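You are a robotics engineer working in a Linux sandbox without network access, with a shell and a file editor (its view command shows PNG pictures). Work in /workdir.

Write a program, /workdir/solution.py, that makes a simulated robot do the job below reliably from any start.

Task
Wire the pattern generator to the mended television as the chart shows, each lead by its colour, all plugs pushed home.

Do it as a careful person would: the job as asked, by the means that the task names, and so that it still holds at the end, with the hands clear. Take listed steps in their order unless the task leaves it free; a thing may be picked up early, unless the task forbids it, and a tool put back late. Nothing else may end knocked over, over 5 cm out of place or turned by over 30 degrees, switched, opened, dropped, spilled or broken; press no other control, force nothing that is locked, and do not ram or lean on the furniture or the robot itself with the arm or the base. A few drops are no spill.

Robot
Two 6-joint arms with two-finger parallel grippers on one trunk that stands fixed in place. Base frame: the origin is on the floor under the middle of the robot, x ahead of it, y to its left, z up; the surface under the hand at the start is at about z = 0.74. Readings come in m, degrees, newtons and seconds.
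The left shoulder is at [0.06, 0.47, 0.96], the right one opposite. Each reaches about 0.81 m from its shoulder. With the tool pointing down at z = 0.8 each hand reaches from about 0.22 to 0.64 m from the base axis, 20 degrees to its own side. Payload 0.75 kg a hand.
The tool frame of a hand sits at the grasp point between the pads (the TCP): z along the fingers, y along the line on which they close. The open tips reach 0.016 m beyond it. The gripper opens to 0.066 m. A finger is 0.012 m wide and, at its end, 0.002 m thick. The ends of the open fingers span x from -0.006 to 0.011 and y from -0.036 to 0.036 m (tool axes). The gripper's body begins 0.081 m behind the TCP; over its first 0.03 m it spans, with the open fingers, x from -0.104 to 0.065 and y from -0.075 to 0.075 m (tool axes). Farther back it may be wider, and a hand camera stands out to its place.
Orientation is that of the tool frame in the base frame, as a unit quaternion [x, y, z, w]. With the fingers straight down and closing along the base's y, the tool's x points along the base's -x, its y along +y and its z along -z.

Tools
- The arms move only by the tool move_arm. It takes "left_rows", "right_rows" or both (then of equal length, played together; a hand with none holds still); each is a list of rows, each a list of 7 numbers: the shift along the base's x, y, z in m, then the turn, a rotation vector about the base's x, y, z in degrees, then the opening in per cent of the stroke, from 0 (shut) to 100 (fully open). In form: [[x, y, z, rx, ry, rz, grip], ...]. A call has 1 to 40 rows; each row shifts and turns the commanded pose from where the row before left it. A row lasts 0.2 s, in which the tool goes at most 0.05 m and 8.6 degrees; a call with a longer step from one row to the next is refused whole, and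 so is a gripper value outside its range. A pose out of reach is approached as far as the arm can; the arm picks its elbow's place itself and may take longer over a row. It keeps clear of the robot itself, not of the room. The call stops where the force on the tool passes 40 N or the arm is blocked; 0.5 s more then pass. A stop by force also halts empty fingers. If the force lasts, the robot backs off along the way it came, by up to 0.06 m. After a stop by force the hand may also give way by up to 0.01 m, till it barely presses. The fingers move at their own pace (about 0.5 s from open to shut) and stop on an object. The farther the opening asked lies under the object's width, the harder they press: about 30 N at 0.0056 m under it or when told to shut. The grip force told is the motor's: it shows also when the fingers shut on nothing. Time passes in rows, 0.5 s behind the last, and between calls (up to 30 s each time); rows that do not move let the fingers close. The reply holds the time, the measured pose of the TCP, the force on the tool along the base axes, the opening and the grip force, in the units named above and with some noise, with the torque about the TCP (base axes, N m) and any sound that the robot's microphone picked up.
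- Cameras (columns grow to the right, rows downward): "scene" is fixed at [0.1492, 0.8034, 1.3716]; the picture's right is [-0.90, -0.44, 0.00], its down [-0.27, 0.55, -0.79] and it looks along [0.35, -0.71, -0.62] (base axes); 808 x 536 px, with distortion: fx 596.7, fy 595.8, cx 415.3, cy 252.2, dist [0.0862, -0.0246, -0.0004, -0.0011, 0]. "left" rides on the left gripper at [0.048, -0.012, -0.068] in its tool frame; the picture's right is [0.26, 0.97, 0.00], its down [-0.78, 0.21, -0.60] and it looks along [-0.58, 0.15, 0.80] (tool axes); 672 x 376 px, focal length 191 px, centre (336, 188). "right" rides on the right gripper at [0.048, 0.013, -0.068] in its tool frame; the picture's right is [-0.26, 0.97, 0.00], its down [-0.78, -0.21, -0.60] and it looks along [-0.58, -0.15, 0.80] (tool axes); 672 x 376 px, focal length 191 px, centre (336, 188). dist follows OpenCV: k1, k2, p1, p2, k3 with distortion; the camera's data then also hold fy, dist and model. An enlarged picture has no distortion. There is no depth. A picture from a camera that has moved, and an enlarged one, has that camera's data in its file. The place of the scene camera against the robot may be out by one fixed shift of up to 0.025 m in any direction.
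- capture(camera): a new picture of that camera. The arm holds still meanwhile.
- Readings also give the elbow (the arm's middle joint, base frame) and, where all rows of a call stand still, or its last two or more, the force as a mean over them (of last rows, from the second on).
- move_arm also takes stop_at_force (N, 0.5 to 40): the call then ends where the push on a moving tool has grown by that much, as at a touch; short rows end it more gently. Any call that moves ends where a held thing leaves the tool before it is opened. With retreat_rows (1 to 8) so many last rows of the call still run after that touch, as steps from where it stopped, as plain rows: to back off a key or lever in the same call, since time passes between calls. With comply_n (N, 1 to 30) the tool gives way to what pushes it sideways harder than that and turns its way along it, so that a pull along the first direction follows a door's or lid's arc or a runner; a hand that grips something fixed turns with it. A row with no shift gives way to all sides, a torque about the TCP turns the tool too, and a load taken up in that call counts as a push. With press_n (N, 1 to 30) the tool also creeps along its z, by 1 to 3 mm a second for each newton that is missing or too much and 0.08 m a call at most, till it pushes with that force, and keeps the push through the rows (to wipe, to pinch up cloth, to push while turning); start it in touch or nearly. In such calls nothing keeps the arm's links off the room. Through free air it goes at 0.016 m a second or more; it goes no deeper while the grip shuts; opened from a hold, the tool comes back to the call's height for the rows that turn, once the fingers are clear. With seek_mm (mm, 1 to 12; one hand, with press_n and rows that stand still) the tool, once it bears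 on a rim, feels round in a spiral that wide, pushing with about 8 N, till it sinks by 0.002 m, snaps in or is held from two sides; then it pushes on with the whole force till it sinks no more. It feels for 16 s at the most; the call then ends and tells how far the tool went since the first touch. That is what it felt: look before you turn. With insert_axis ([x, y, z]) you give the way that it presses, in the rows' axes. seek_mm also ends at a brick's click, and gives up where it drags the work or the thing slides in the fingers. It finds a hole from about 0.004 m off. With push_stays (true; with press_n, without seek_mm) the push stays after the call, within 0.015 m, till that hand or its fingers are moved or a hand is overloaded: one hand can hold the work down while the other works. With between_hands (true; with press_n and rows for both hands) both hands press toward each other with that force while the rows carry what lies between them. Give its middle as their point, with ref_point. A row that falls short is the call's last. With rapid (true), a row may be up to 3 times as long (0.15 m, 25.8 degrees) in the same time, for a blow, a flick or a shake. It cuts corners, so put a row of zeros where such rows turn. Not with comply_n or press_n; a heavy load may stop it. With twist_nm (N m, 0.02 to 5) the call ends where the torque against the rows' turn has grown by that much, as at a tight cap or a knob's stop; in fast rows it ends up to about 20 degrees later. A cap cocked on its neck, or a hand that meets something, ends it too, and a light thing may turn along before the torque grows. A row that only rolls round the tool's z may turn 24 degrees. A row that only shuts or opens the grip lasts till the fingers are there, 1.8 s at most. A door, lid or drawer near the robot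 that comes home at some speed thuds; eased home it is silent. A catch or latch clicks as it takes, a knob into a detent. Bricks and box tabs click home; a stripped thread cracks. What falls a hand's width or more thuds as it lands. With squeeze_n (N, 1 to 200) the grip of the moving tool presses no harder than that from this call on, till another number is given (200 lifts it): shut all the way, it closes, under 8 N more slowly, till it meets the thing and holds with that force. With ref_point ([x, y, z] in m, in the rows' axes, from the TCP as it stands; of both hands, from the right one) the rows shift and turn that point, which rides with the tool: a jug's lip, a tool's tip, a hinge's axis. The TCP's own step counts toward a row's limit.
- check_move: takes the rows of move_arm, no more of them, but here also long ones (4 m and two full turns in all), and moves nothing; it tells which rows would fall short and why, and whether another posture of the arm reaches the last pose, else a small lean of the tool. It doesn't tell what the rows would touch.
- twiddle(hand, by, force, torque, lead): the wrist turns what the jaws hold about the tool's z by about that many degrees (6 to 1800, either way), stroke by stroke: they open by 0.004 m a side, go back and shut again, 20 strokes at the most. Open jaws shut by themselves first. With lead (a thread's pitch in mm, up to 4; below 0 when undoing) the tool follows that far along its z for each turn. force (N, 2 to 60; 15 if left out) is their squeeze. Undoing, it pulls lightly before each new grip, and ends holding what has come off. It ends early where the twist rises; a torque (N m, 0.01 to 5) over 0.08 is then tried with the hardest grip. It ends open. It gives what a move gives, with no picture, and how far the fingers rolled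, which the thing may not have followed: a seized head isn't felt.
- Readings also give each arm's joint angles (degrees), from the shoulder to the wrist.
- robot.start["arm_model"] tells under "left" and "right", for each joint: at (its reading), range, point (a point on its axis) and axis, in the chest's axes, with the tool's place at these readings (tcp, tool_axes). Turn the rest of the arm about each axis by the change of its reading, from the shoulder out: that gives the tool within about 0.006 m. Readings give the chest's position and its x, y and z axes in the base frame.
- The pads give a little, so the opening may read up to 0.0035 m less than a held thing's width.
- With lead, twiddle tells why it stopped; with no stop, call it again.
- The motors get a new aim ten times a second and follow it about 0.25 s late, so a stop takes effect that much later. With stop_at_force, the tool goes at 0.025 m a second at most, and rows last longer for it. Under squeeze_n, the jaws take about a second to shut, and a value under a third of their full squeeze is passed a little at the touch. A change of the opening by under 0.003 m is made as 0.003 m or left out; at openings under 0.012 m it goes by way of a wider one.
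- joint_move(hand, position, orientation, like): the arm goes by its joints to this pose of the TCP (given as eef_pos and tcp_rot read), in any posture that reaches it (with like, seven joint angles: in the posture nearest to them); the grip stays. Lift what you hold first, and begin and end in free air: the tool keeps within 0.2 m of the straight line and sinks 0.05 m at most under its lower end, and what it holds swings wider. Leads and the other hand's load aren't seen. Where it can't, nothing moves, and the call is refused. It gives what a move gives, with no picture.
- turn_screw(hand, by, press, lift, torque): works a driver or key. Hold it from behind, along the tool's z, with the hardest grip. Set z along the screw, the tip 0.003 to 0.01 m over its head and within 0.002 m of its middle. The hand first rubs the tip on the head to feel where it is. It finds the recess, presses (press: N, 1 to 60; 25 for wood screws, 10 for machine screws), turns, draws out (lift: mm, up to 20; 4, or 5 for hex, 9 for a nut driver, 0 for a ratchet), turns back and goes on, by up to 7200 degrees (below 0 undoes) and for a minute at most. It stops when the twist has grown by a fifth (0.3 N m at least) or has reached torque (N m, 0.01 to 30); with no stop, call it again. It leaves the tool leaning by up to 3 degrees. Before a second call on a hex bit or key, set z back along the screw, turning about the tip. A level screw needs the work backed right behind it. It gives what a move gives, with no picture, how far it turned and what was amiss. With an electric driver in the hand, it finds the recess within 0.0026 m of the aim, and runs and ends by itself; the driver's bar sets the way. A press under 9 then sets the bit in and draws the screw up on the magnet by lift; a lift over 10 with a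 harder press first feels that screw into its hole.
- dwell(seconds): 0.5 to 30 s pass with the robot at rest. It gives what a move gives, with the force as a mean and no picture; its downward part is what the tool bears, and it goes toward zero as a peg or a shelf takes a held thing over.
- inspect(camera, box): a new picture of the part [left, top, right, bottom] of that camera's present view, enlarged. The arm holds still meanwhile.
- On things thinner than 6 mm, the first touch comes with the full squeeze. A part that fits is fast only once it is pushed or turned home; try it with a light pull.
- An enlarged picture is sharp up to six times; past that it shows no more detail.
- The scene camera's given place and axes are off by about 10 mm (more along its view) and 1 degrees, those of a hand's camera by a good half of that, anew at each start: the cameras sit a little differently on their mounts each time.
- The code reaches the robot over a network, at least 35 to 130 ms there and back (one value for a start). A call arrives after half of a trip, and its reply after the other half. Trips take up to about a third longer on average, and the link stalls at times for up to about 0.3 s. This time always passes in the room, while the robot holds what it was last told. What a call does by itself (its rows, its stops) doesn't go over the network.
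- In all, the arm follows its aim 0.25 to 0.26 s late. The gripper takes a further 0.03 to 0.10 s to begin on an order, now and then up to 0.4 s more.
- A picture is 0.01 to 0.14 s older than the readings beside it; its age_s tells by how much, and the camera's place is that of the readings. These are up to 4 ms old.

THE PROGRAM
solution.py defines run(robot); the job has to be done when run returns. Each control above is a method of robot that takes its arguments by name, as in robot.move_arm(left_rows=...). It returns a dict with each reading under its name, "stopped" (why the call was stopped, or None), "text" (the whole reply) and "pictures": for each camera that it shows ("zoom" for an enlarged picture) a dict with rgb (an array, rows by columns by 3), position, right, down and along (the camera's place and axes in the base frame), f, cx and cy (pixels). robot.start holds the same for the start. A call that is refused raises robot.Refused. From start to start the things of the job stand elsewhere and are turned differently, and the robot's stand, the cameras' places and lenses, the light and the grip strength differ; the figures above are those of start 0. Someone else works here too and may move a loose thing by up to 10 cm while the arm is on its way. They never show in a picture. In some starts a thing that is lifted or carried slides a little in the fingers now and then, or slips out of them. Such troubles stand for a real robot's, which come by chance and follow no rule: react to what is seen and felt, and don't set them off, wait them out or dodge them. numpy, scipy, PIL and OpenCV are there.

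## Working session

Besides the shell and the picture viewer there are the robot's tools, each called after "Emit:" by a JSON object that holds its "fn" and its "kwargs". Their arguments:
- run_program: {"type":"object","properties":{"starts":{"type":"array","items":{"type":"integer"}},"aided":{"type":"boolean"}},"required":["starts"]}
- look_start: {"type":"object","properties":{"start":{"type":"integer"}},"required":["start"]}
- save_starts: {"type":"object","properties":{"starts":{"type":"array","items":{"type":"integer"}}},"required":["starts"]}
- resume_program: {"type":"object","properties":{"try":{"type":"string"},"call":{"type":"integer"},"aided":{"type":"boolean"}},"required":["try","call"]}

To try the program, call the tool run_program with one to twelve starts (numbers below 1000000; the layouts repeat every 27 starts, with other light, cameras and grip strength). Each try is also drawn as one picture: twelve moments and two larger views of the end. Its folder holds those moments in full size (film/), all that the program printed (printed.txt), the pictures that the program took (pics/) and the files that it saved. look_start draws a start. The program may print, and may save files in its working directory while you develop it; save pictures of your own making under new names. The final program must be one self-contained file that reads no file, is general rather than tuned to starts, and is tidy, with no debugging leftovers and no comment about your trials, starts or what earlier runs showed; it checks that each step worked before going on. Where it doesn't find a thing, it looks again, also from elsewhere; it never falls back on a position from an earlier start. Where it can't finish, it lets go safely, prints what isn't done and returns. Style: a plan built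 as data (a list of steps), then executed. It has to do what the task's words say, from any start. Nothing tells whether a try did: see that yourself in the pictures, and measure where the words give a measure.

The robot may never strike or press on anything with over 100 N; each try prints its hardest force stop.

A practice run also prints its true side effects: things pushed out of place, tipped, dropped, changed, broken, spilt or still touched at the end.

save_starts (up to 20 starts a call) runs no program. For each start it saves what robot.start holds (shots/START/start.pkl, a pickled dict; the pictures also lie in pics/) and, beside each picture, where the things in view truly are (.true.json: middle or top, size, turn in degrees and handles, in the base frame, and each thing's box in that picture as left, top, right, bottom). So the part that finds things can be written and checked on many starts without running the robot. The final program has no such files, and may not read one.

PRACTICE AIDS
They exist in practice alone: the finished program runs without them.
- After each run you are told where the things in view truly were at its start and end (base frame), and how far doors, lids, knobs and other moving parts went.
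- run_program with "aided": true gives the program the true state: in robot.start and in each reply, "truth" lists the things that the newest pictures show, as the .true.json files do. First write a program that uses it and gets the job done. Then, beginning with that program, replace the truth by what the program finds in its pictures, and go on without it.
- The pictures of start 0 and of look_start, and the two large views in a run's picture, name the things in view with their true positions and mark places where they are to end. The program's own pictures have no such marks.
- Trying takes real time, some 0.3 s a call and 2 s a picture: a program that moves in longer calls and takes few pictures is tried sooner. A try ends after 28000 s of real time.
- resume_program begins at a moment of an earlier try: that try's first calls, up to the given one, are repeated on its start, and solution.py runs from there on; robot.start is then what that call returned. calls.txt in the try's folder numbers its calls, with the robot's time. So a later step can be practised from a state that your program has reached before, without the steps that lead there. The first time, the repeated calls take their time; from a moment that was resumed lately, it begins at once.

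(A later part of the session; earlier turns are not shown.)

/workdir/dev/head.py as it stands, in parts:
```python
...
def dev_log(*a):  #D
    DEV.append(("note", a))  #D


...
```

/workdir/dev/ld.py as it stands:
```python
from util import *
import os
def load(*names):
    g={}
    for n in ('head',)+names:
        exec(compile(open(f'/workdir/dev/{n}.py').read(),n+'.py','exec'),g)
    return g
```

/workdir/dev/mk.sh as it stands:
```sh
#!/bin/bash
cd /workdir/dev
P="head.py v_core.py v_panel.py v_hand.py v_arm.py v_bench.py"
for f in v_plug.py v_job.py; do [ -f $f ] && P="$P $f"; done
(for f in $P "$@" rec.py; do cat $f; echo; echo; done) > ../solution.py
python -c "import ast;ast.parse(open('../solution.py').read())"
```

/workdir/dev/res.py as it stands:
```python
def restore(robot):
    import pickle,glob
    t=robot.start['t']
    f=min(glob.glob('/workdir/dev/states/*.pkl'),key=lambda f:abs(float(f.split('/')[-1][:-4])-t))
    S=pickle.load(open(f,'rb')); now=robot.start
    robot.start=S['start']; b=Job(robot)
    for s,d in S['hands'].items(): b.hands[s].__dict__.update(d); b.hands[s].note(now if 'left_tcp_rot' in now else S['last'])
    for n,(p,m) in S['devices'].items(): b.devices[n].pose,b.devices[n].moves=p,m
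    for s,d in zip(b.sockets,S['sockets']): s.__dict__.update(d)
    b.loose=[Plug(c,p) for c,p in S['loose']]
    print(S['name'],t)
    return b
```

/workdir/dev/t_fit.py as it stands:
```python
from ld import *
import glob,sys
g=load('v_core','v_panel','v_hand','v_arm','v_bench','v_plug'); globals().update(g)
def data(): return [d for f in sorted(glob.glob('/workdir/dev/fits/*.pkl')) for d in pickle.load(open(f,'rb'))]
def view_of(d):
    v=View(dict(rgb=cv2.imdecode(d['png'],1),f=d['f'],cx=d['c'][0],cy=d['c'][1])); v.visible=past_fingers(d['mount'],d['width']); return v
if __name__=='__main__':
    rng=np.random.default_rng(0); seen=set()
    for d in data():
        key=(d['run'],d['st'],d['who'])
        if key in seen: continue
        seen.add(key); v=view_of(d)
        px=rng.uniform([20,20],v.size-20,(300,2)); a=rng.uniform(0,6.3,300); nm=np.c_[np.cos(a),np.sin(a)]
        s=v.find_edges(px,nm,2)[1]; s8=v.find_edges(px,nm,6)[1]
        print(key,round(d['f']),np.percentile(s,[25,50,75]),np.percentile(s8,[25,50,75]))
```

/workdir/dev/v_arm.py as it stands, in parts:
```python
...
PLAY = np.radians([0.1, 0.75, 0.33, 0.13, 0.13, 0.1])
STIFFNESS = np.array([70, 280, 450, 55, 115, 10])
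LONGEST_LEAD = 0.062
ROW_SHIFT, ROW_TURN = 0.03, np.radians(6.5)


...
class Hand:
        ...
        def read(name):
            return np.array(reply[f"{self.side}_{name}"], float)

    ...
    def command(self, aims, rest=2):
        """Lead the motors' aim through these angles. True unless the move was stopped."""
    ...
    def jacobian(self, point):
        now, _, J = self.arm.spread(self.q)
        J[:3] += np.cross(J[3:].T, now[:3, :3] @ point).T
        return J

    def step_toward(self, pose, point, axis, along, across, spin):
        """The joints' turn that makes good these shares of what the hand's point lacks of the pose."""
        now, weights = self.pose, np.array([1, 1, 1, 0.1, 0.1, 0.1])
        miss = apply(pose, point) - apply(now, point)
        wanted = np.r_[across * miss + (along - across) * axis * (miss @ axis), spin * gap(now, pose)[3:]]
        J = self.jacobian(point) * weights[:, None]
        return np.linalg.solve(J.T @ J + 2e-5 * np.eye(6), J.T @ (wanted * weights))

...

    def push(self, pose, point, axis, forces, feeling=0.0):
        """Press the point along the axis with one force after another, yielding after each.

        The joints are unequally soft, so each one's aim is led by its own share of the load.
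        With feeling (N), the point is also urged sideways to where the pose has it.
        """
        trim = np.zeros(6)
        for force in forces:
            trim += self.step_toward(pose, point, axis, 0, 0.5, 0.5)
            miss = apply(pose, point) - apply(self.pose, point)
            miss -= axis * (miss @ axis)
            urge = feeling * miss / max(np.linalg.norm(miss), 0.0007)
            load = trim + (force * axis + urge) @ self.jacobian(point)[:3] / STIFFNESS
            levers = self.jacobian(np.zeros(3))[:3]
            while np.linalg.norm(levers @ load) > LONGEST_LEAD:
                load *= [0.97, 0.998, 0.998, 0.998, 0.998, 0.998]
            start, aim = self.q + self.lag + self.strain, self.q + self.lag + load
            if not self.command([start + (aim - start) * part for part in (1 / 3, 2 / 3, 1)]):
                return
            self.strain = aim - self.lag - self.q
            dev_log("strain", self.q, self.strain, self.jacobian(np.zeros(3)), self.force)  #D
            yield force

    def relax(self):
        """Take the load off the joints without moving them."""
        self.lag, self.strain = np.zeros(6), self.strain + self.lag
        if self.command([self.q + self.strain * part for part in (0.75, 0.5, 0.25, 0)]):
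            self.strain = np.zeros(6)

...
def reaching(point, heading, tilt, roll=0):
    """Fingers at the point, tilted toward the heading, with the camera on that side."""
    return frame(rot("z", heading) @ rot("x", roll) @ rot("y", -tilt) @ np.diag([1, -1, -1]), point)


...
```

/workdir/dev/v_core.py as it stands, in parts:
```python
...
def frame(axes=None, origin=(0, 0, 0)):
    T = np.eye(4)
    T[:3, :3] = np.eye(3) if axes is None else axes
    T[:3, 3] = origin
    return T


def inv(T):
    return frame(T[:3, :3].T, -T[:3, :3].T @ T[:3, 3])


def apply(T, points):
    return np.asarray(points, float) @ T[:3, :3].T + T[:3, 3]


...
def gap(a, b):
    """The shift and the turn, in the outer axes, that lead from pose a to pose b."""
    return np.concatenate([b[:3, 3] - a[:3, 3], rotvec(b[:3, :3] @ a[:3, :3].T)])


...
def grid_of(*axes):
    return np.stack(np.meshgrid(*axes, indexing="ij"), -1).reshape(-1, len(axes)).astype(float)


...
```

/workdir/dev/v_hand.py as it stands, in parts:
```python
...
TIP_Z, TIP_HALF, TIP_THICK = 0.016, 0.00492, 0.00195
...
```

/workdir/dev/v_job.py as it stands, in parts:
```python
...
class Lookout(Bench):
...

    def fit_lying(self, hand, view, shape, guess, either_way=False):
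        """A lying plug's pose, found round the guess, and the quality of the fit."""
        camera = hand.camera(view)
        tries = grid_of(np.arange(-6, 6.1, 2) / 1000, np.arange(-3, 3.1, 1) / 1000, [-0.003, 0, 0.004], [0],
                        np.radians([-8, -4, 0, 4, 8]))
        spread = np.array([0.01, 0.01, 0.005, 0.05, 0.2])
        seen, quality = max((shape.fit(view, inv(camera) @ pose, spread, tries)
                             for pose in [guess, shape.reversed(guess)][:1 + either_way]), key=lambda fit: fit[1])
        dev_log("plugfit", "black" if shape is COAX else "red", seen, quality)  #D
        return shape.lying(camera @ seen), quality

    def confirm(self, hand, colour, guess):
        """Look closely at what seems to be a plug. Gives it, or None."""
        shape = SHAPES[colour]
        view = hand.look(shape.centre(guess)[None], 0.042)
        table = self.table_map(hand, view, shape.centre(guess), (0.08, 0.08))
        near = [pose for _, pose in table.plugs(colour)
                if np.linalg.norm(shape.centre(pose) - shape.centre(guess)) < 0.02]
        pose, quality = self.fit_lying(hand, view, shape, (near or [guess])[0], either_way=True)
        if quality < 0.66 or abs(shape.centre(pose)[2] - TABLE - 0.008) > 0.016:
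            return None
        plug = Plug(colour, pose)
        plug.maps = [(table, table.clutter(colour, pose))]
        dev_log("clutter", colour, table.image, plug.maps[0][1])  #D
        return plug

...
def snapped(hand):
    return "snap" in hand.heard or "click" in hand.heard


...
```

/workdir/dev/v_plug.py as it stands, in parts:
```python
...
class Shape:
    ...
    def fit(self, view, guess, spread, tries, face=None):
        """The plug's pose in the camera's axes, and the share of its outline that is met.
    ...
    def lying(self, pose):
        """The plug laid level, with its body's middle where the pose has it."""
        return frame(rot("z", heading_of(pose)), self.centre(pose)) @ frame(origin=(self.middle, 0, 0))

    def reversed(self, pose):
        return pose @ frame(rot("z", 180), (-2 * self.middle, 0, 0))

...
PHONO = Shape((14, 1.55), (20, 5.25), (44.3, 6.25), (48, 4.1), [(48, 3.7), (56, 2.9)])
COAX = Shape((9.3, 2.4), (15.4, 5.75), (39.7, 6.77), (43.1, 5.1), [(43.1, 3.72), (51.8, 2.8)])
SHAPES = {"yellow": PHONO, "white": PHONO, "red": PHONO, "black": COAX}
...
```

```bash
cd /workdir/dev; cat v_plug.py; cat t_fit2.py t_fit3.py
```

```text
# ---------------------------------------------------------------- plugs

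class Shape:
    """A plug, turned about its x axis, which points the way it goes in. The origin is its tip.

    Each part is given as (distance of its rear end from the tip, radius), in mm.
    """

    def __init__(self, pin, collar, body, chamfer, relief):
        self.parts = np.array([pin, collar, body, chamfer, *relief]) / 1000
        self.pin, self.radius, self.length = self.parts[0, 0], self.parts[2, 1], self.parts[-1, 0]
        self.middle = (self.parts[1, 0] + self.parts[2, 0]) / 2
        (p, rp), (c, rc), (b, rb), (e, re), (a, ra), (z, rz) = self.parts
        sides = [((rp + 0.0005, rp), (p - 0.002, rp), 10), ((p + 0.0005, rc), (c - 0.001, rc), 4),
                 ((c + 0.0005, rb), (b - 0.0005, rb), 22), ((b + 0.0002, rb), (e, re), 4),
                 ((a + 0.001, ra), (z - 0.0005, rz), 8)]
        self.sides = joined([segment(*side) for side in sides])

    def outline(self, T):
        """Points and tangents of the outline that a camera sees, of the plug at T in its axes."""
        eye = inv(T)[:3, 3]
        away = np.linalg.norm(eye[1:])
        ahead, up = np.array([1.0, 0, 0]), unit(eye * [0, 1, 1])
        side = np.cross(up, ahead)
        (back, radius), slope = self.sides[0].T, -self.sides[1][:, 1] / self.sides[1][:, 0]
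        lean = np.clip((radius + slope * (eye[0] + back)) / away, -0.9, 0.9)[:, None]
        parts = []
        for s in (-1, 1):
            spoke = up * lean + s * side * np.sqrt(1 - lean ** 2)
            parts.append((radius[:, None] * spoke - back[:, None] * ahead, unit(ahead + slope[:, None] * spoke)))
        (p, rp), (c, rc), (_, rb) = self.parts[:3]
        for back, radius, count in ((c, rb if eye[0] < -c else rc, 12), (p, rc, 8), (*self.parts[-1], 4)):
            angle = np.linspace(-1.1, 1.1, count)[:, None]
            spoke = up * np.cos(angle) + side * np.sin(angle)
            parts.append((radius * spoke - back * ahead, np.cross(spoke, ahead)))
        angle, nose = np.linspace(-1, 1, 7)[:, None], unit(np.cross(side, eye))
        nose *= np.sign(nose[0])
        parts.append((rp * (nose * np.cos(angle) + side * np.sin(angle) - ahead),
                      side * np.cos(angle) - nose * np.sin(angle)))
        points, tangents = joined(parts)
        return apply(T, points), tangents @ T[:3, :3].T

    def placed(self, guess, change):
        """The guess shifted (three numbers) and turned about y and z at the body's middle."""
        centre = frame(origin=(-self.middle, 0, 0))
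        return nudge(guess @ centre, np.r_[change[:3], 0, change[3:]]) @ inv(centre)

    def fit(self, view, guess, spread, tries, face=None):
        """The plug's pose in the camera's axes, and the share of its outline that is met.

        The outline is first laid over the picture at each of the tries, changes of the guess.
        What lies behind the face of a panel isn't looked for.
        """
        def visible(points):
            return view.visible(points) & (True if face is None else apply(inv(face), points)[:, 0] < -0.0003)

        middle = guess @ frame(origin=(-self.middle, 0, 0))
        per_mm = 0.001 * view.f / np.linalg.norm(middle[:3, 3])
        points, tangents = self.outline(guess)
        turns = Rotation.from_rotvec(np.c_[np.zeros(len(tries)), tries[:, 3:]]).as_matrix().transpose(0, 2, 1)
        pixels, normals = outline_in(view, apply(middle, apply(inv(middle), points) @ turns + tries[:, None, :3]),
                                     tangents @ middle[:3, :3] @ turns @ middle[:3, :3].T)
        strength = view.edge_strength(pixels, normals, blur=round(max(1.0, 0.45 * per_mm), 1))
        score = (strength * view.sample(view.free(), pixels)).mean(1)
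        reaches = np.maximum(np.array([1.2, 0.9, 0.6, 0.5, 0.4, 0.3]) * per_mm, 2)
        faintest, best = max(0.45, 2.2 * view.grain()), (guess, 0.0)
        for rank in range(8):
            k = score.argmax()
            for first in (0, 2):
                x, met = fit_outline([view], lambda x: self.outline(self.placed(guess, x)), tries[k],
                                     lambda x: x / spread, reaches[first:], visible, faintest)
                quality = np.nansum(met) / max(np.isfinite(met).sum(), 0.5 * met.size)
                best = (self.placed(guess, x), quality) if quality > best[1] else best
            if rank and best[1] > 0.85:
                break
            score[np.abs(((pixels - pixels[k]) * normals[k]).sum(-1)).mean(1) < 0.6 * per_mm] = -1
        return best

    def centre(self, pose):
        return apply(pose, (-self.middle, 0, 0))

    def lying(self, pose):
        """The plug laid level, with its body's middle where the pose has it."""
        return frame(rot("z", heading_of(pose)), self.centre(pose)) @ frame(origin=(self.middle, 0, 0))

    def reversed(self, pose):
        return pose @ frame(rot("z", 180), (-2 * self.middle, 0, 0))

    def balls(self, pose):
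        """Balls that cover the plug at this pose."""
        backs = np.linspace(0.004, self.length - 0.004, 6)
        radii = np.where(backs < self.pin - 0.004, 0.004, self.radius)
        return np.c_[apply(pose, np.outer(backs, [-1, 0, 0])), radii]


PHONO = Shape((14, 1.55), (20, 5.25), (44.3, 6.25), (48, 4.1), [(48, 3.7), (56, 2.9)])
COAX = Shape((9.3, 2.4), (15.4, 5.75), (39.7, 6.77), (43.1, 5.1), [(43.1, 3.72), (51.8, 2.8)])
SHAPES = {"yellow": PHONO, "white": PHONO, "red": PHONO, "black": COAX}


def ramp(value, low, high):
    return np.clip((value - low) / (high - low), 0, 1)


class TableMap:
    """A view laid flat on the table, a pixel to the millimetre, and sorted by the leads' colours."""

    def __init__(self, view, camera, middle, half, boxes):
        self.corner = np.array([middle[0] - half[0], middle[1] - half[1]])
        shape = (round(2000 * half[1]), round(2000 * half[0]))
        plane = np.array([[0.001, 0, self.corner[0]], [0, 0.001, self.corner[1]],
                          [0, 0, TABLE + 0.006], [0, 0, 1]])
        distance = np.linalg.norm(camera[:3, 3] - [middle[0], middle[1], TABLE])
        smooth = cv2.GaussianBlur(view.image, (0, 0), max(0.3, 0.0005 * view.f / distance))
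        image, self.seen = view.flat((inv(camera) @ plane)[:3], shape, smooth)
        self.seen *= self._unhidden(camera[:3, 3], boxes, shape)
        self.image = image  #D
        red, green, blue = cv2.split(np.log(image + 6))
        warm, leafy, light = red - blue, green - (red + blue) / 2, (red + green + blue) / 3
        usable = self.seen > 0
        cool = np.percentile(warm[usable], 30) if usable.any() else 0.0
        cloth = usable & (np.abs(warm - cool) < 0.11)
        warm, leafy = warm - cool, leafy - (np.median(leafy[cloth]) if cloth.any() else 0.0)
        plain = 1 - ramp(warm, 0.6, 0.9)
        ground_red, ground = self._ground(red, cloth), self._ground(light, cloth)
        headroom = np.clip((np.log(261) - ground_red) / 0.5, 0.3, 1)
        grey = cv2.GaussianBlur(warm, (0, 0), 0.6) - self._ground(warm, cloth)
        self.colours = {
            "yellow": ramp(warm, 0.5, 0.9) * ramp(leafy, 0.1, 0.25),
            "red": ramp(warm, 0.45, 0.8) * ramp(-leafy, 0.12, 0.28),
            "white": plain * ramp((red - ground_red) / headroom, 0.16, 0.36) * ramp(warm, 0.0, 0.12),
            "black": plain * np.maximum(ramp(ground - light, 0.0, 0.15) * ramp(grey, 0.05, 0.13),
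                                        ramp(ground - light, 0.4, 0.7) * ramp(grey, -0.05, 0.04))}
        self.covered = ramp(cv2.GaussianBlur(warm, (0, 0), 0.6), 0.1, 0.18)

    def _unhidden(self, eye, boxes, shape):
        clear = np.ones(shape, np.uint8)
        for pose, low, high in boxes:
            corners = apply(pose, grid_of(*zip(low, high)))
            corners[:, 2] = np.clip(corners[:, 2], TABLE, eye[2] - 0.02)
            shadow = eye + (corners - eye) * ((TABLE + 0.006 - eye[2]) / (corners[:, 2:] - eye[2]))
            cv2.fillConvexPoly(clear, cv2.convexHull(self.pixels(shadow).astype(np.int32)), 0)
        return clear

    @staticmethod
    def _ground(channel, cloth):
        """The bare table's level round each pixel."""
        small, weight = channel[::4, ::4], cloth[::4, ::4].astype(np.float32) + 1e-4
        kept = weight
        for _ in range(3):
            level = cv2.GaussianBlur(small * kept, (0, 0), 3.5) / cv2.GaussianBlur(kept, (0, 0), 3.5)
            kept = weight / (1 + ((small - level) / 0.1) ** 4) + 1e-6
        return cv2.resize(level, channel.shape[::-1])

    def pixels(self, points):
        return (points[..., :2] - self.corner) * 1000

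    def _without(self, pose, front, rear, half):
        mask = np.ones(self.seen.shape, np.uint8)
        corners = self.pixels(apply(pose, grid_of([front, rear], [-half, half], [0])))
        return cv2.fillConvexPoly(mask, cv2.convexHull(np.round(8 * corners).astype(np.int32)), 0, shift=3)

    def clutter(self, colour, pose, shadows=False):
        """A map of the leads and plugs without this plug; with shadows it errs on the safe side."""
        shape = SHAPES[colour]
        beside = (self._without(pose, 0.002 - shape.pin, -0.047, shape.radius + 0.0018)
                  * self._without(pose, 0.003, -shape.length - 0.004, 0.005))
        covered = np.maximum(self.covered, self.colours["black"] * shadows)
        return cv2.GaussianBlur(covered * beside * self.seen, (0, 0), 0.6)

    def plugs(self, colour):
        """Likely plugs of this colour, as (score, pose), best first."""
        paint, shape = self.colours[colour] * self.seen, SHAPES[colour]
        core = cv2.GaussianBlur(paint, (0, 0), 3)
        rows, cols = np.nonzero(((core > 0.62) & (cv2.blur(paint, (37, 37)) < 0.6))[::2, ::2])
        keep = np.argsort(-core[2 * rows, 2 * cols])[:1200]
        spots = 2.0 * np.c_[cols[keep], rows[keep]]
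        if not len(spots):
            return []
        sharp, wide = cv2.GaussianBlur(paint, (0, 0), 0.8), cv2.dilate(paint, np.ones((7, 7)))
        doubt = np.maximum(sharp, 0.3 * (1 - self.seen))
        headings = np.radians(np.arange(0, 360, 10))
        axes = np.array([[[np.cos(a), np.sin(a)], [-np.sin(a), np.cos(a)]] for a in headings])
        score = 0
        for image, weight, along, across in (
                (sharp, 0.8, (-11, -6, 0, 6, 11), (-4, 0, 4)), (doubt, -0.8, (-10, 0, 10), (-11, -9, 9, 11)),
                (doubt, -0.3, (-24, -20, 22, 27), (-7, 7)), (sharp, 0.1, (-22, -18), (0,)),
                (wide, 0.2, (-42, -37, -32), (0,)), (wide, -0.2, (38, 43), (0,)),
                (sharp, -0.1 * (colour != "white"), (15, 17), (-2, 2))):
            probes = spots[:, None, None] + grid_of(along, across) @ axes
            score = score + weight * View.sample(image, probes).mean(-1)
        found = []
        while score.max() > 0.45 and len(found) < 4:
            spot, way = np.unravel_index(score.argmax(), score.shape)
            centre = frame(rot("z", np.degrees(headings[way])),
                           np.r_[self.corner + spots[spot] / 1000, TABLE + shape.radius])
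            found.append((score.max(), centre @ frame(origin=(shape.middle, 0, 0))))
            score[np.linalg.norm(spots - spots[spot], axis=1) < 24] = 0
        return found
from t_fit import *
from collections import defaultdict
R=defaultdict(list)
for d in data():
    if d['run']==12: continue
    v=view_of(d); sh=COAX if d['coax'] else PHONO
    T,q=sh.fit(v,d['guess'],d['spread'],d['tries'],d['face'])
    old=d['fit']; ratio=np.linalg.norm(sh.centre(T))/np.linalg.norm(apply(old[0],(-(.0281 if d['coax'] else sh.middle),0,0)))
    R[d['who'],d['coax']].append((old[1],q,ratio,d['run'],d['st'],d['n']))
for k,r in R.items():
    r=np.array(r); print(k,len(r),'ratio',np.median(r[:,2]).round(3))
    if k[0]=='confirm':
        best=defaultdict(lambda:(0,0))
        for o,q,_,a,b,c in r: best[a,b,c]=max(best[a,b,c],(q,o))
        print(' '.join('%.2f/%.2f'%v[::-1]+('(%d:%d:%d)'%kk if v[0]<.7 else '') for kk,v in sorted(best.items(),key=lambda i:i[1])[:22]))
    else: print(' '.join('%.2f/%.2f'%(o,q)+('(%d:%d:%d)'%(a,b,c) if q<.65 else '') for o,q,_,a,b,c in r[np.argsort(r[:,1])][:14]))
from t_fit import *
want=[tuple(map(int,a.split(':'))) for a in sys.argv[1:]]
ims=[]
D=data()
for w in want:
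    ds=[d for d in D if (d['run'],d['st'],d['n'])==w]; v=view_of(ds[0]); sh=COAX if ds[0]['coax'] else PHONO
    T,q=max((sh.fit(v,d['guess'],d['spread'],d['tries'],d['face']) for d in ds),key=lambda f:f[1])
    im=gam(v.rgb,.7).copy()
    for P,c in((sh.outline(ds[0]['guess'])[0],(255,0,0)),(sh.outline(T)[0],(0,255,0))):
        for u in v.project(P): cv2.circle(im,(int(u[0]),int(u[1])),2,c,-1)
    cv2.putText(im,'%d:%d:%d %.2f'%(*w,q),(4,24),0,.8,(255,0,255),2); ims.append(cv2.resize(im,None,fx=.6,fy=.6,interpolation=cv2.INTER_AREA))
save('/tmp/o.png',grid(ims,3))
```

```bash
cd /workdir/dev; sed -n 292,350p v_job.py; (timeout 500 python t_fit2.py)
```

```text
    def lower(self, hand, plug, hold, opening):
        """Bring the open fingers down on both sides of the plug. Gives the way they came."""
        hand.opening = opening
        hand.slide(hold.over(plug.pose, HOVER - 0.015))
        hand.slide(hold.over(plug.pose, 0.026), 0.015)
        pose, quality = self.fit_lying(hand, hand.look(plug.centre[None], 0.04), plug.shape, plug.pose)
        if quality < 0.6:
            raise Trouble("its plug has gone from under the hand")
        plug.pose, down = pose, -pose[:3, :3] @ hold.up
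        tips, spare = np.array([0, 0, TIP_Z]), opening / 2 - plug.shape.radius

        def off():
            return apply(hand.pose, tips) - apply(hold.over(pose, 0), tips)

        def sink(height, gain=0.4):
            if not hand.creep(hold.over(pose, height), tips, down, gain):
                raise Trouble("the hand met something on its way down")

        for height, gain in ((0.02, 1), (0.016, 0.6), (0.012, 0.5), (0.011, 0.5), (0.0105, 0.5)):
            sink(height, gain)
            if height < 0.015 and abs(off() @ hand.pose[:3, 1]) < 0.35 * spare:
                break
        lowest = -0.002 if hold.raised == 0 and plug.centre[2] < TABLE + plug.shape.radius + 0.002 else 0.0
        sink(0.006)
        hand.strain = np.zeros(6)
        for _ in range(6):
            height = -off() @ down
            if height < lowest + 0.0006 or hand.held_back(tips, down) > 0.0016:
                break
            sink(max(lowest, height - (0.003 if height > 0.004 else 0.0018)))
        dev_log("down", -off() @ down, gap(hold.over(pose, 0), hand.pose), hand.force)  #D
        if -off() @ down > hold.bite + 0.002:
            raise Trouble("the fingers don't get down beside its plug")
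        return down

    def take(self, hand, plug, hold, opening):
        """Take the plug and lift it. Gives its pose in the fingers."""
        try:
            down = self.lower(hand, plug, hold, opening)
            hand.grip(0)
            width = hand.width  #D
            hand.slide(moved_by(hand.pose, -0.012 * down), 0.006)
            hand.slide(moved_by(hand.pose, -0.035 * down), 0.012)
            held = self.in_hand(hand, plug.shape, inv(hold.frame))
            dev_log("taken", width, hand.width, held)  #D
            if held is None:
                hand.slide(hold.over(plug.pose, 0.004), 0.01)
                raise Trouble("its plug didn't come with the fingers")
            return held
        except Trouble:
            hand.grip(opening)
            hand.slide(hold.over(plug.pose, HOVER), 0.015)
            raise

    def free_spot(self, plug, socket, hand, hold):
        """A place near the plug's own, clear of the other leads, where it can be taken firmly."""
        crowded = self.boxes() + [other.box() for other in self.sockets if other is not socket]
        shape, spots = plug.shape, []
        body = grid_of(np.arange(-shape.length, 0.001, 0.003), np.arange(-0.024, 0.0241, 0.002), [0])
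('confirm', False) 160 ratio 1.0
0.42/0.01(15:5:297) 0.00/0.02(15:0:405) 0.52/0.32(15:5:118) 0.39/0.35(15:5:71) 0.61/0.35(15:5:119) 0.90/0.87 0.88/0.88 0.91/0.88 0.91/0.90 0.91/0.91 0.91/0.91 0.91/0.91 0.94/0.91 0.92/0.92 0.92/0.92 0.92/0.92 0.92/0.92 0.94/0.92 0.94/0.92 0.94/0.93 0.93/0.93 0.93/0.94
('confirm', True) 92 ratio 0.988
0.36/0.02(15:5:253) 0.14/0.17(15:0:378) 0.57/0.28(16:10:60) 0.57/0.30(16:10:668) 0.50/0.31(16:10:800) 0.50/0.32(16:10:669) 0.80/0.33(15:5:55) 0.76/0.34(16:5:64) 0.60/0.35(16:10:805) 0.61/0.35(16:10:664) 0.61/0.35(16:10:61) 0.60/0.36(16:10:928) 0.55/0.41(16:10:659) 0.67/0.41(16:10:54) 0.43/0.45(16:0:51) 0.74/0.45(16:10:852) 0.63/0.50(16:10:856) 0.62/0.50(16:10:824) 0.61/0.53(16:10:855) 0.57/0.60(16:0:60) 0.72/0.63(16:5:338) 0.69/0.65(16:10:73)
('lower', False) 42 ratio 1.0
0.94/0.91 0.94/0.91 0.95/0.94 0.94/0.94 0.94/0.94 0.95/0.94 0.95/0.94 0.94/0.94 0.95/0.94 0.95/0.94 0.97/0.94 0.95/0.95 0.95/0.95 0.98/0.96
('in_hand', False) 132 ratio 1.0
0.66/0.66 0.68/0.68 0.69/0.69 0.69/0.69 0.69/0.69 0.69/0.69 0.85/0.80 0.86/0.82 0.85/0.83 0.83/0.84 0.84/0.84 0.89/0.85 0.89/0.85 0.85/0.85
('lower', True) 13 ratio 0.977
0.95/0.89 0.92/0.90 0.94/0.91 0.97/0.94 0.87/0.94 0.93/0.94 0.97/0.95 0.96/0.95 0.96/0.96 0.95/0.97 0.97/0.97 0.98/0.98 0.84/1.00
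('in_hand', True) 24 ratio 0.977
0.84/0.81 0.89/0.81 0.87/0.84 0.95/0.86 0.97/0.87 0.95/0.88 0.96/0.88 0.94/0.88 0.96/0.88 0.97/0.89 0.97/0.90 0.97/0.90 0.93/0.90 0.92/0.91
('check', False) 61 ratio 1.0
0.91/0.88 0.89/0.88 0.92/0.89 0.90/0.89 0.92/0.91 0.92/0.91 0.91/0.91 0.93/0.91 0.93/0.92 0.91/0.92 0.90/0.92 0.92/0.92 0.93/0.92 0.92/0.92
('check', True) 9 ratio 0.978
0.95/0.85 0.86/0.85 0.93/0.85 0.92/0.86 0.95/0.88 0.98/0.89 0.90/0.89 0.81/0.93 0.90/0.98
```

```bash
cd /workdir/dev; timeout 500 python t_fit3.py 16:0:60 16:5:338 16:10:73 16:10:855 16:0:51 16:10:852
```

```text
(no output)
```

View /tmp/o.png

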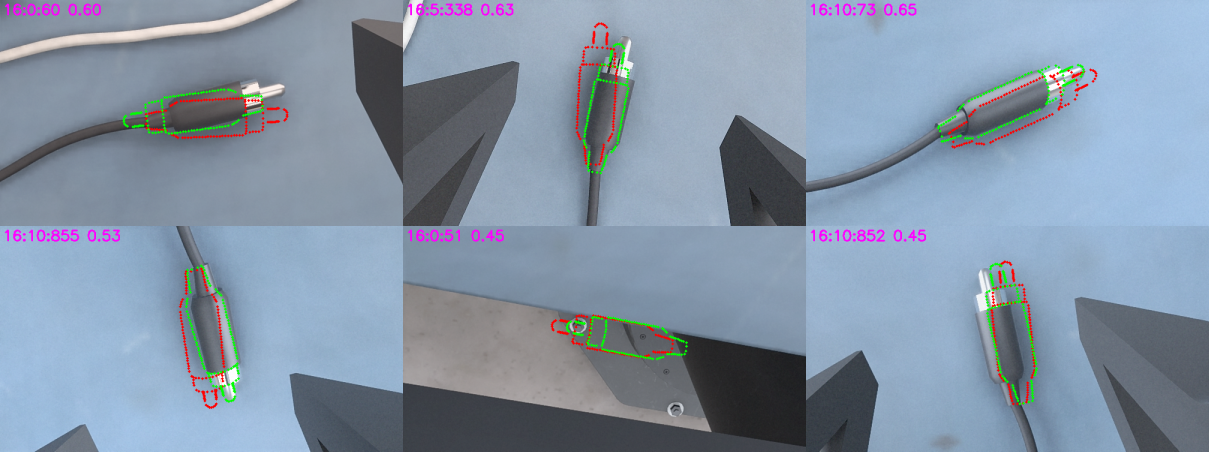

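```bash
cd /workdir/dev; cat t_fit.py; python - <<'E'
import re
s=open('v_job.py').read()
old=s[s.index("    def fit_lying("):s.index("    def confirm(")]
new='''    def fit_lying(self, hand, view, shape, guess, either_way=False):
        """A lying plug's pose, found round the guess, and the quality of the fit."""
        camera = hand.camera(view)
        seen, quality = shape.fit_lying(view, inv(camera) @ guess, either_way)
        dev_log("plugfit", "black" if shape is COAX else "red", seen, quality)  #D
        return shape.lying(camera @ seen), quality

'''
s=s.replace(old,new); open('v_job.py','w').write(s)
s=open('v_plug.py').read()
s=s.replace('''    def centre(self, pose):''','''    def fit_lying(self, view, guess, either_way=False):
        """Fit a plug that lies on the table, searching more widely as long as the fit is poor."""
        spread = np.array([0.01, 0.01, 0.005, 0.05, 0.3])
        near = grid_of(np.arange(-6, 6.1, 2) / 1000, np.arange(-3, 3.1, 1) / 1000, [-0.003, 0, 0.004], [0],
                       np.radians(np.arange(-8, 9, 4)))
        wide = grid_of(np.arange(-9, 9.1, 3) / 1000, np.arange(-7, 7.1, 1) / 1000, [-0.003, 0.002], [0],
                       np.radians(np.arange(-28, 29, 3.5)))
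        best = guess, 0.0
        for tries in (near, wide):
            for pose in [guess, self.reversed(guess)][:1 + either_way]:
                best = max(best, self.fit(view, pose, spread, tries), key=lambda fit: fit[1])
            if best[1] > 0.8:
                return best
        return max(best, self.fit(view, best[0], spread, near), key=lambda fit: fit[1])

    def centre(self, pose):''')
open('v_plug.py','w').write(s)
E
cat > t_fit4.py <<'E'
from t_fit import *
import time
seen=set(); out=[]
for d in data():
    k=(d['run'],d['st'],d['n'])
    if d['run']==12 or d['who']!='confirm' or k in seen: continue
    seen.add(k)
    v=view_of(d); sh=COAX if d['coax'] else PHONO
    t=time.time(); T,q=sh.fit_lying(v,d['guess'],True)
    out.append((q,k,d['coax'],time.time()-t))
out.sort()
print(' '.join('%.2f(%d:%d:%d)'%(q,*k) for q,k,c,t in out if q<.85)); print(len(out),np.mean([o[3] for o in out]),max(o[3] for o in out))
E
timeout 550 python t_fit4.py
```

```text
from ld import *
import glob,sys
g=load('v_core','v_panel','v_hand','v_arm','v_bench','v_plug'); globals().update(g)
def data(): return [d for f in sorted(glob.glob('/workdir/dev/fits/*.pkl')) for d in pickle.load(open(f,'rb'))]
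def view_of(d):
    v=View(dict(rgb=cv2.imdecode(d['png'],1),f=d['f'],cx=d['c'][0],cy=d['c'][1])); v.visible=past_fingers(d['mount'],d['width']); return v
if __name__=='__main__':
    rng=np.random.default_rng(0); seen=set()
    for d in data():
        key=(d['run'],d['st'],d['who'])
        if key in seen: continue
        seen.add(key); v=view_of(d)
        px=rng.uniform([20,20],v.size-20,(300,2)); a=rng.uniform(0,6.3,300); nm=np.c_[np.cos(a),np.sin(a)]
        s=v.find_edges(px,nm,2)[1]; s8=v.find_edges(px,nm,6)[1]
        print(key,round(d['f']),np.percentile(s,[25,50,75]),np.percentile(s8,[25,50,75]))
0.01(15:5:297) 0.02(15:0:405) 0.31(15:5:253) 0.32(15:0:378) 0.33(16:10:669) 0.35(16:5:64) 0.35(16:10:61) 0.35(16:10:668) 0.35(15:5:118) 0.35(16:10:928) 0.36(16:10:664) 0.37(15:5:119) 0.38(16:10:805) 0.39(15:5:55) 0.39(15:5:71) 0.39(16:10:800) 0.40(16:10:659) 0.43(16:10:54) 0.43(16:0:51) 0.43(16:10:60) 0.80(16:10:821)
126 0.5116051870679098 1.4003455638885498
```

```bash
cd /workdir/dev; python - <<'E'
s=open('v_arm.py').read()
old=s[s.index("            load = trim + (force * axis + urge)"):s.index("            start, aim = self.q + self.lag + self.strain, self.q + self.lag + load")]
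s=s.replace(old,"            load = self.eased(trim + (force * axis + urge) @ self.jacobian(point)[:3] / STIFFNESS)\n")
s=s.replace('''    def push(self, pose''','''    def eased(self, load):
        """The joints' leads, cut back so far that the arm doesn't count as blocked."""
        levers = self.jacobian(np.zeros(3))[:3]
        while np.linalg.norm(levers @ load) > LONGEST_LEAD:
            load = load * [0.97, 0.998, 0.998, 0.998, 0.998, 0.998]
        return load

    def push(self, pose''')
s=s.replace('''    def relax(self):''','''    def work_in(self, point, axes, most):
        """Press the point along the first axis and sway it along the other two, as with a tight plug.

        The force grows only while the point gets no farther. Each bout yields it and the way made.
        """
        begin, (ahead, aside, up) = self.pose, axes.T
        count = np.arange(24)[:, None]
        phase, swell = count * np.pi / 4, np.minimum(1, np.minimum((count + 1) / 2, (24 - count) / 5))
        trim, force, made, stalls = np.zeros(6), 5, 0.0, 0
        for bout in range(24):
            give = self.jacobian(point)[:3] / STIFFNESS
            back = self.step_toward(begin, point, ahead, 0, 1, 0.5)
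            trim += 0.7 * back
            load = back + trim + force * ahead @ give
            sway = (np.cos(phase) * up + np.sin(phase * (1 - bout % 2 / 3)) * aside) @ give
            slack = PLAY * np.tanh(3 * sway / np.hypot(up @ give, aside @ give)) * [0, 1, 1, 0, 0, 0]
            sway = swell * (SWAY * min(1, bout / 2) * sway + slack)
            start, aim = self.q + self.lag + self.strain, self.q + self.eased(load)
            if not self.command([(start + aim) / 2, aim, *(self.q + self.eased(load + s) for s in sway), aim]):
                return
            self.lag, self.strain = np.zeros(6), aim - self.q
            before, made = made, (apply(self.pose, point) - apply(begin, point)) @ ahead
            yield force, made
            if force < 13:
                force += 4
            elif made - before < 0.00025:
                stalls += force >= most
                force = min(most, force + 2)
            if stalls == 3:
                return

    def relax(self):''')
s=s.replace("LONGEST_LEAD = 0.062\n","LONGEST_LEAD = 0.062\nSWAY = 4.0\n")
open('v_arm.py','w').write(s)
E
cat > e16.py <<'E'
def run(robot):
    b=restore(robot)
    hand=[h for h in b.hands.values() if h.opening==0][0]
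    s=[s for s in b.sockets if s.filled and not s.home][0]
    shape=SHAPES[s.colour]; R=s.pose[:3,:3]
    held=inv(reaching((0.0005-shape.length,0,0),0,30)@frame(origin=(0,0,0.0065-TIP_Z)))
    point=apply(held,(-shape.length,0,0)); p0=apply(hand.pose,point); T0=hand.pose
    hand.heard=''
    np.set_printoptions(precision=1,suppress=True)
    print(s,s.depth)
    for F,made in hand.work_in(point,R,21):
        print(F,(apply(hand.pose,point)-p0)@R*1e3,np.degrees(gap(T0,hand.pose)[3:])@R,(hand.force@R).round(),hand.heard)
        if snapped(hand) or made>0.012: break
    hand.relax()
    print((apply(hand.pose,point)-p0)@R*1e3)
E
./mk.sh res.py e16.py; ls states; ls -d /workdir/*/ /workdir/tries/* 2>/dev/null | tail -20; cat ld.py replay.py | head -70
```

```text
185.80.pkl
211.10.pkl
239.60.pkl
481.70.pkl
/workdir/dev/
/workdir/pics/
/workdir/runs/
/workdir/shots/
/workdir/start0/
from util import *
import os
def load(*names):
    g={}
    for n in ('head',)+names:
        exec(compile(open(f'/workdir/dev/{n}.py').read(),n+'.py','exec'),g)
    return g
from util import *
import glob
class End(BaseException): pass
class Fake:
    class Refused(Exception): pass
    def __init__(s,L,stop=10**9):
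        s.start=[v for k,v in L if k=='start'][0]; s.calls=[v for k,v in L if k=='call']; s.i=0; s.stop=stop
    def __getattr__(s,name):
        def f(**k):
            if s.i>=min(len(s.calls),s.stop): raise End
            n,nm,kk,r=s.calls[s.i]
            if nm!=name: print('DIVERGED at',n,nm,name); raise End
            s.i+=1; return r
        return f
def replay(run,st,stop=10**9,src=None,hook=None):
    d=glob.glob(f'/workdir/runs/{run:03d}_start{st}')[0]
    g={};exec(compile(open(src or d+'/solution.py').read(),'sol','exec'),g)
    keep={}
    for c in('Bench','Job'):
        if c in g:
            def wrap(cls,old):
                def init(s,*a,**k): keep['b']=s; old(s,*a,**k)
                cls.__init__=init
            wrap(g[c],g[c].__init__)
    if hook: hook(g)
    try: g['_run'](Fake(dlog(run,st),stop))
    except End: pass
    return g,keep['b']
def truth(st):
    T={}
    for f in glob.glob(f'/workdir/shots/{st%27}/pics/*.true.json'):
        J=json.load(open(f))
        for t in (J if isinstance(J,list) else J['things']):
            if not any(np.allclose(t['centre'],u['centre'],atol=.003) for u in T.get(t['name'],[])): T.setdefault(t['name'],[]).append(t)
    return T
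```

```bash
cd /workdir; ls runs | tail -16; cat runs/027*/calls.txt | tail -3
```

```text
015_start0
015_start5
016_start0
016_start10
016_start5
017_start10
018_start10
019_start10
020_start5
021_start0
022_start0
023_start5
024_start5
025_start10
026_start10
027_start5
123 230.3 s move_arm
124 236.7 s move_arm
125 238.4 s move_arm
```

Emit:
{"fn": "resume_program", "kwargs": {"try": "016_start10", "call": 151}}

```text
start 10: the program ran to its end; ended at 280 s after 7 calls; force stops 0; side effects: test red lead a is still touched; test red lead is still touched; picture: runs/028_start10/film.png
truly, at the start (base frame, m): yellow lead middle [0.409, -0.052, 0.743]; yellow plug middle [0.439, 0.232, 0.746], turned -9.0 degrees; yellow plug middle [0.39, -0.333, 0.746], turned -162.0 degrees; white lead middle [0.319, -0.005, 0.742]; white plug middle [0.382, 0.279, 0.746], turned -13.0 degrees; white plug middle [0.258, -0.29, 0.746], turned -15.0 degrees; red lead middle [0.412, -0.178, 0.743]; red plug middle [0.445, 0.111, 0.746], turned 179.0 degrees; red plug middle [0.377, -0.465, 0.746], turned -6.0 degrees; black lead middle [0.441, -0.271, 0.747]; black plug middle [0.455, 0.013, 0.747], turned -169.0 degrees; black plug middle [0.423, -0.557, 0.746], turned 7.0 degrees; mended television middle [0.617, -0.244, 0.862], turned -92.0 degrees; pattern generator middle [0.558, 0.02, 0.788], turned -89.0 degrees; wiring chart middle [0.713, 0.161, 0.88], turned -82.0 degrees
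truly, at the end (base frame, m): yellow lead middle [0.409, -0.052, 0.743]; yellow plug middle [0.439, 0.232, 0.746], turned -9.0 degrees; yellow plug middle [0.389, -0.333, 0.746], turned -163.0 degrees; white lead middle [0.319, -0.005, 0.742]; white plug middle [0.382, 0.279, 0.746], turned -12.0 degrees; white plug middle [0.258, -0.29, 0.746], turned -12.0 degrees; red lead middle [0.377, -0.18, 0.751]; red plug middle [0.467, 0.023, 0.796], turned -93.0 degrees; red plug middle [0.375, -0.465, 0.746], turned 174.0 degrees; black lead middle [0.441, -0.271, 0.747]; black plug middle [0.455, 0.013, 0.747], turned -169.0 degrees; black plug middle [0.423, -0.557, 0.746], turned 7.0 degrees; pattern generator middle [0.558, 0.02, 0.788], turned -89.0 degrees; wiring chart middle [0.713, 0.161, 0.88], turned -82.0 degrees; mended television middle [0.617, -0.244, 0.862], turned -92.0 degrees; blue fuse pack middle [0.322, -0.79, 0.751], turned -84.0 degrees
truly, parts that move: brown flat box lid flap turns from 90 (shut) to 0 (open) degrees: 0 at the start, 0 to 0 on the way, 0 at the end
(16, 10, 151) 239.6
the red lead in RIGHT of the generator 0.009092564476182698
5 [ 0.1  1.  -1.4] [ 0.3 -0.1 -0.3] [-7.  2. -2.] 
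9 [ 0.3  0.7 -0.7] [ 0.1 -0.  -0.1] [-8. -2. -0.] 
13 [ 1.5  1.  -1.6] [ 0.4 -0.2 -0.2] [-10.  -4.  -2.] 
13 [ 2.1  0.5 -0.9] [ 0.4 -0.  -0. ] [-14.   2.  -2.] 
13 [ 2.7  1.  -1.2] [ 0.5  0.2 -0.1] [-17.   8.  -2.] 
13 [ 3.6  0.6 -0.8] [ 0.5  0.2 -0. ] [-16.   8.  -4.] snap
[ 3.7  1.  -1. ]
cpu 0
```

Emit:
{"fn": "resume_program", "kwargs": {"try": "016_start5", "call": 116}}

```text
start 5: the program ran to its end; ended at 238 s after 9 calls; force stops 0; side effects: test yellow lead a is still touched; picture: runs/029_start5/film.png
truly, at the start (base frame, m): yellow lead middle [0.406, -0.059, 0.742]; yellow plug middle [0.436, 0.229, 0.746], turned -9.0 degrees; yellow plug middle [0.364, -0.345, 0.746], turned 176.0 degrees; white lead middle [0.23, 0.088, 0.742]; white plug middle [0.233, 0.379, 0.746], turned -1.0 degrees; white plug middle [0.229, -0.203, 0.746], turned -3.0 degrees; red lead middle [0.382, 0.083, 0.743]; red plug middle [0.343, 0.369, 0.746], turned 8.0 degrees; red plug middle [0.426, -0.201, 0.746], turned -167.0 degrees; black lead middle [0.315, -0.014, 0.742]; black plug middle [0.315, 0.274, 0.747], turned -1.0 degrees; black plug middle [0.317, -0.303, 0.747], turned 0.0 degrees; pattern generator middle [0.579, 0.189, 0.788], turned -79.0 degrees; wiring chart middle [0.752, 0.261, 0.88], turned -89.0 degrees; mended television middle [0.621, -0.097, 0.862], turned -86.0 degrees
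truly, at the end (base frame, m): yellow lead middle [0.387, 0.002, 0.753]; yellow plug middle [0.476, 0.246, 0.795], turned 99.0 degrees; yellow plug middle [0.374, -0.289, 0.746], turned -4.0 degrees; white lead middle [0.23, 0.088, 0.742]; white plug middle [0.233, 0.379, 0.746], turned -1.0 degrees; white plug middle [0.229, -0.203, 0.746], turned -3.0 degrees; red lead middle [0.382, 0.083, 0.743]; red plug middle [0.344, 0.369, 0.746], turned -172.0 degrees; red plug middle [0.429, -0.201, 0.746], turned 15.0 degrees; black lead middle [0.315, -0.014, 0.742]; black plug middle [0.315, 0.274, 0.747], turned -1.0 degrees; black plug middle [0.317, -0.303, 0.747], turned 0.0 degrees; pattern generator middle [0.58, 0.189, 0.788], turned -79.0 degrees; blue fuse pack middle [0.322, -0.64, 0.751], turned -84.0 degrees; green battery pack middle [0.452, -0.64, 0.749], turned -95.0 degrees; wiring chart middle [0.752, 0.261, 0.88], turned -89.0 degrees
truly, parts that move: brown flat box lid flap turns from 90 (shut) to 0 (open) degrees: 0 at the start, 0 to 0 on the way, 0 at the end; brown flat box left lid wing turns from 90 (shut) to 0 (open) degrees: 0 at the start, 0 to 0 on the way, 0 at the end
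(16, 5, 116) 185.8
the yellow lead in VIDEO of the generator 0.007048159910297263
5 [0.2 0.5 0.2] [ 0.4 -0.  -0.5] [-2. -3. -0.] 
9 [1.1 1.2 0.1] [ 0.6 -0.  -0.8] [-6. -1. -2.] 
13 [ 2.3  0.6 -0.1] [ 0.2 -0.1 -0.3] [-9. -4. -2.] 
13 [2.9 0.4 0.1] [-0.2 -0.1  0.2] [-10.  -3.  -2.] 
13 [ 3.1  0.2 -0.4] [ 0. -0.  0.] [-11.  -0.  -4.] 
15 [ 4.  -0.2  0.7] [-0.5 -0.2  0.4] [-12.  -2.  -2.] 
15 [ 4.9  0.3 -0.1] [-0.1 -0.2 -0.1] [-13.  -1.  -2.] 
15 [ 6.6 -0.   0.5] [-0.3 -0.2  0.4] [-13.  -4.  -1.] snap
[6.3 0.3 0.4]
cpu 0
```

Emit:
{"fn": "resume_program", "kwargs": {"try": "016_start10", "call": 348}}

```text
start 10: the program ran to its end; ended at 554 s after 12 calls; force stops 0; side effects: test yellow lead b is still touched; test yellow lead is still touched; picture: runs/030_start10/film.png
truly, at the start (base frame, m): yellow lead middle [0.409, -0.052, 0.743]; yellow plug middle [0.439, 0.232, 0.746], turned -9.0 degrees; yellow plug middle [0.39, -0.333, 0.746], turned -162.0 degrees; white lead middle [0.319, -0.005, 0.742]; white plug middle [0.382, 0.279, 0.746], turned -13.0 degrees; white plug middle [0.258, -0.29, 0.746], turned -15.0 degrees; red lead middle [0.412, -0.178, 0.743]; red plug middle [0.445, 0.111, 0.746], turned 179.0 degrees; red plug middle [0.377, -0.465, 0.746], turned -6.0 degrees; black lead middle [0.441, -0.271, 0.747]; black plug middle [0.455, 0.013, 0.747], turned -169.0 degrees; black plug middle [0.423, -0.557, 0.746], turned 7.0 degrees; mended television middle [0.617, -0.244, 0.862], turned -92.0 degrees; pattern generator middle [0.558, 0.02, 0.788], turned -89.0 degrees; wiring chart middle [0.713, 0.161, 0.88], turned -82.0 degrees
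truly, at the end (base frame, m): yellow lead middle [0.335, -0.054, 0.761]; yellow plug middle [0.465, 0.094, 0.795], turned -78.0 degrees; yellow plug middle [0.468, -0.199, 0.795], turned -89.0 degrees; white lead middle [0.316, -0.005, 0.742]; white plug middle [0.382, 0.279, 0.746], turned -12.0 degrees; white plug middle [0.258, -0.29, 0.746], turned -12.0 degrees; red lead middle [0.366, -0.181, 0.751]; red plug middle [0.467, 0.023, 0.795], turned -84.0 degrees; black lead middle [0.441, -0.271, 0.747]; black plug middle [0.455, 0.013, 0.747], turned -169.0 degrees; mended television middle [0.617, -0.244, 0.862], turned -92.0 degrees; pattern generator middle [0.558, 0.021, 0.788], turned -89.0 degrees
truly, parts that move: brown flat box lid flap turns from 90 (shut) to 0 (open) degrees: 0 at the start, 0 to 0 on the way, 0 at the end
(16, 10, 348) 481.7
the yellow lead in VIDEO of the television 0.008347145269140026
5 [ 0.2 -0.4 -0.6] [-0.   0.1  0.1] [-7. -3. -2.] 
9 [ 0.7 -0.7 -1.7] [-0.1  0.4  0.2] [-8. -1. -1.] 
13 [ 1.4 -0.7 -0.7] [-0.2  0.1  0.2] [-11.   0.  -3.] 
13 [ 1.9 -0.5 -0.3] [-0.2 -0.1  0.3] [-11.  -1.  -3.] 
13 [ 2.3  0.1 -0.2] [-0.1 -0.   0.1] [-11.  -0.  -2.] 
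13 [ 2.6 -0.2 -0.3] [-0. -0. -0.] [-11.   1.  -4.] 
13 [ 3.2 -0.  -0.3] [ 0.1 -0.  -0.3] [-12.   1.  -3.] 
13 [ 3.6 -0.   0. ] [ 0.3 -0.1 -0.5] [-9.  3. -3.] 
13 [4.2 0.3 0.3] [ 0.2  0.1 -0.2] [-11.  -0.  -3.] 
13 [ 4.6 -0.5 -0.4] [-0.1  0.2  0.2] [-10.   2.  -2.] 
13 [ 5.2 -0.1 -0.2] [-0.2  0.2  0.3] [-10.  -0.  -3.] snap
[ 5.1  0.4 -0. ]
cpu 0
```

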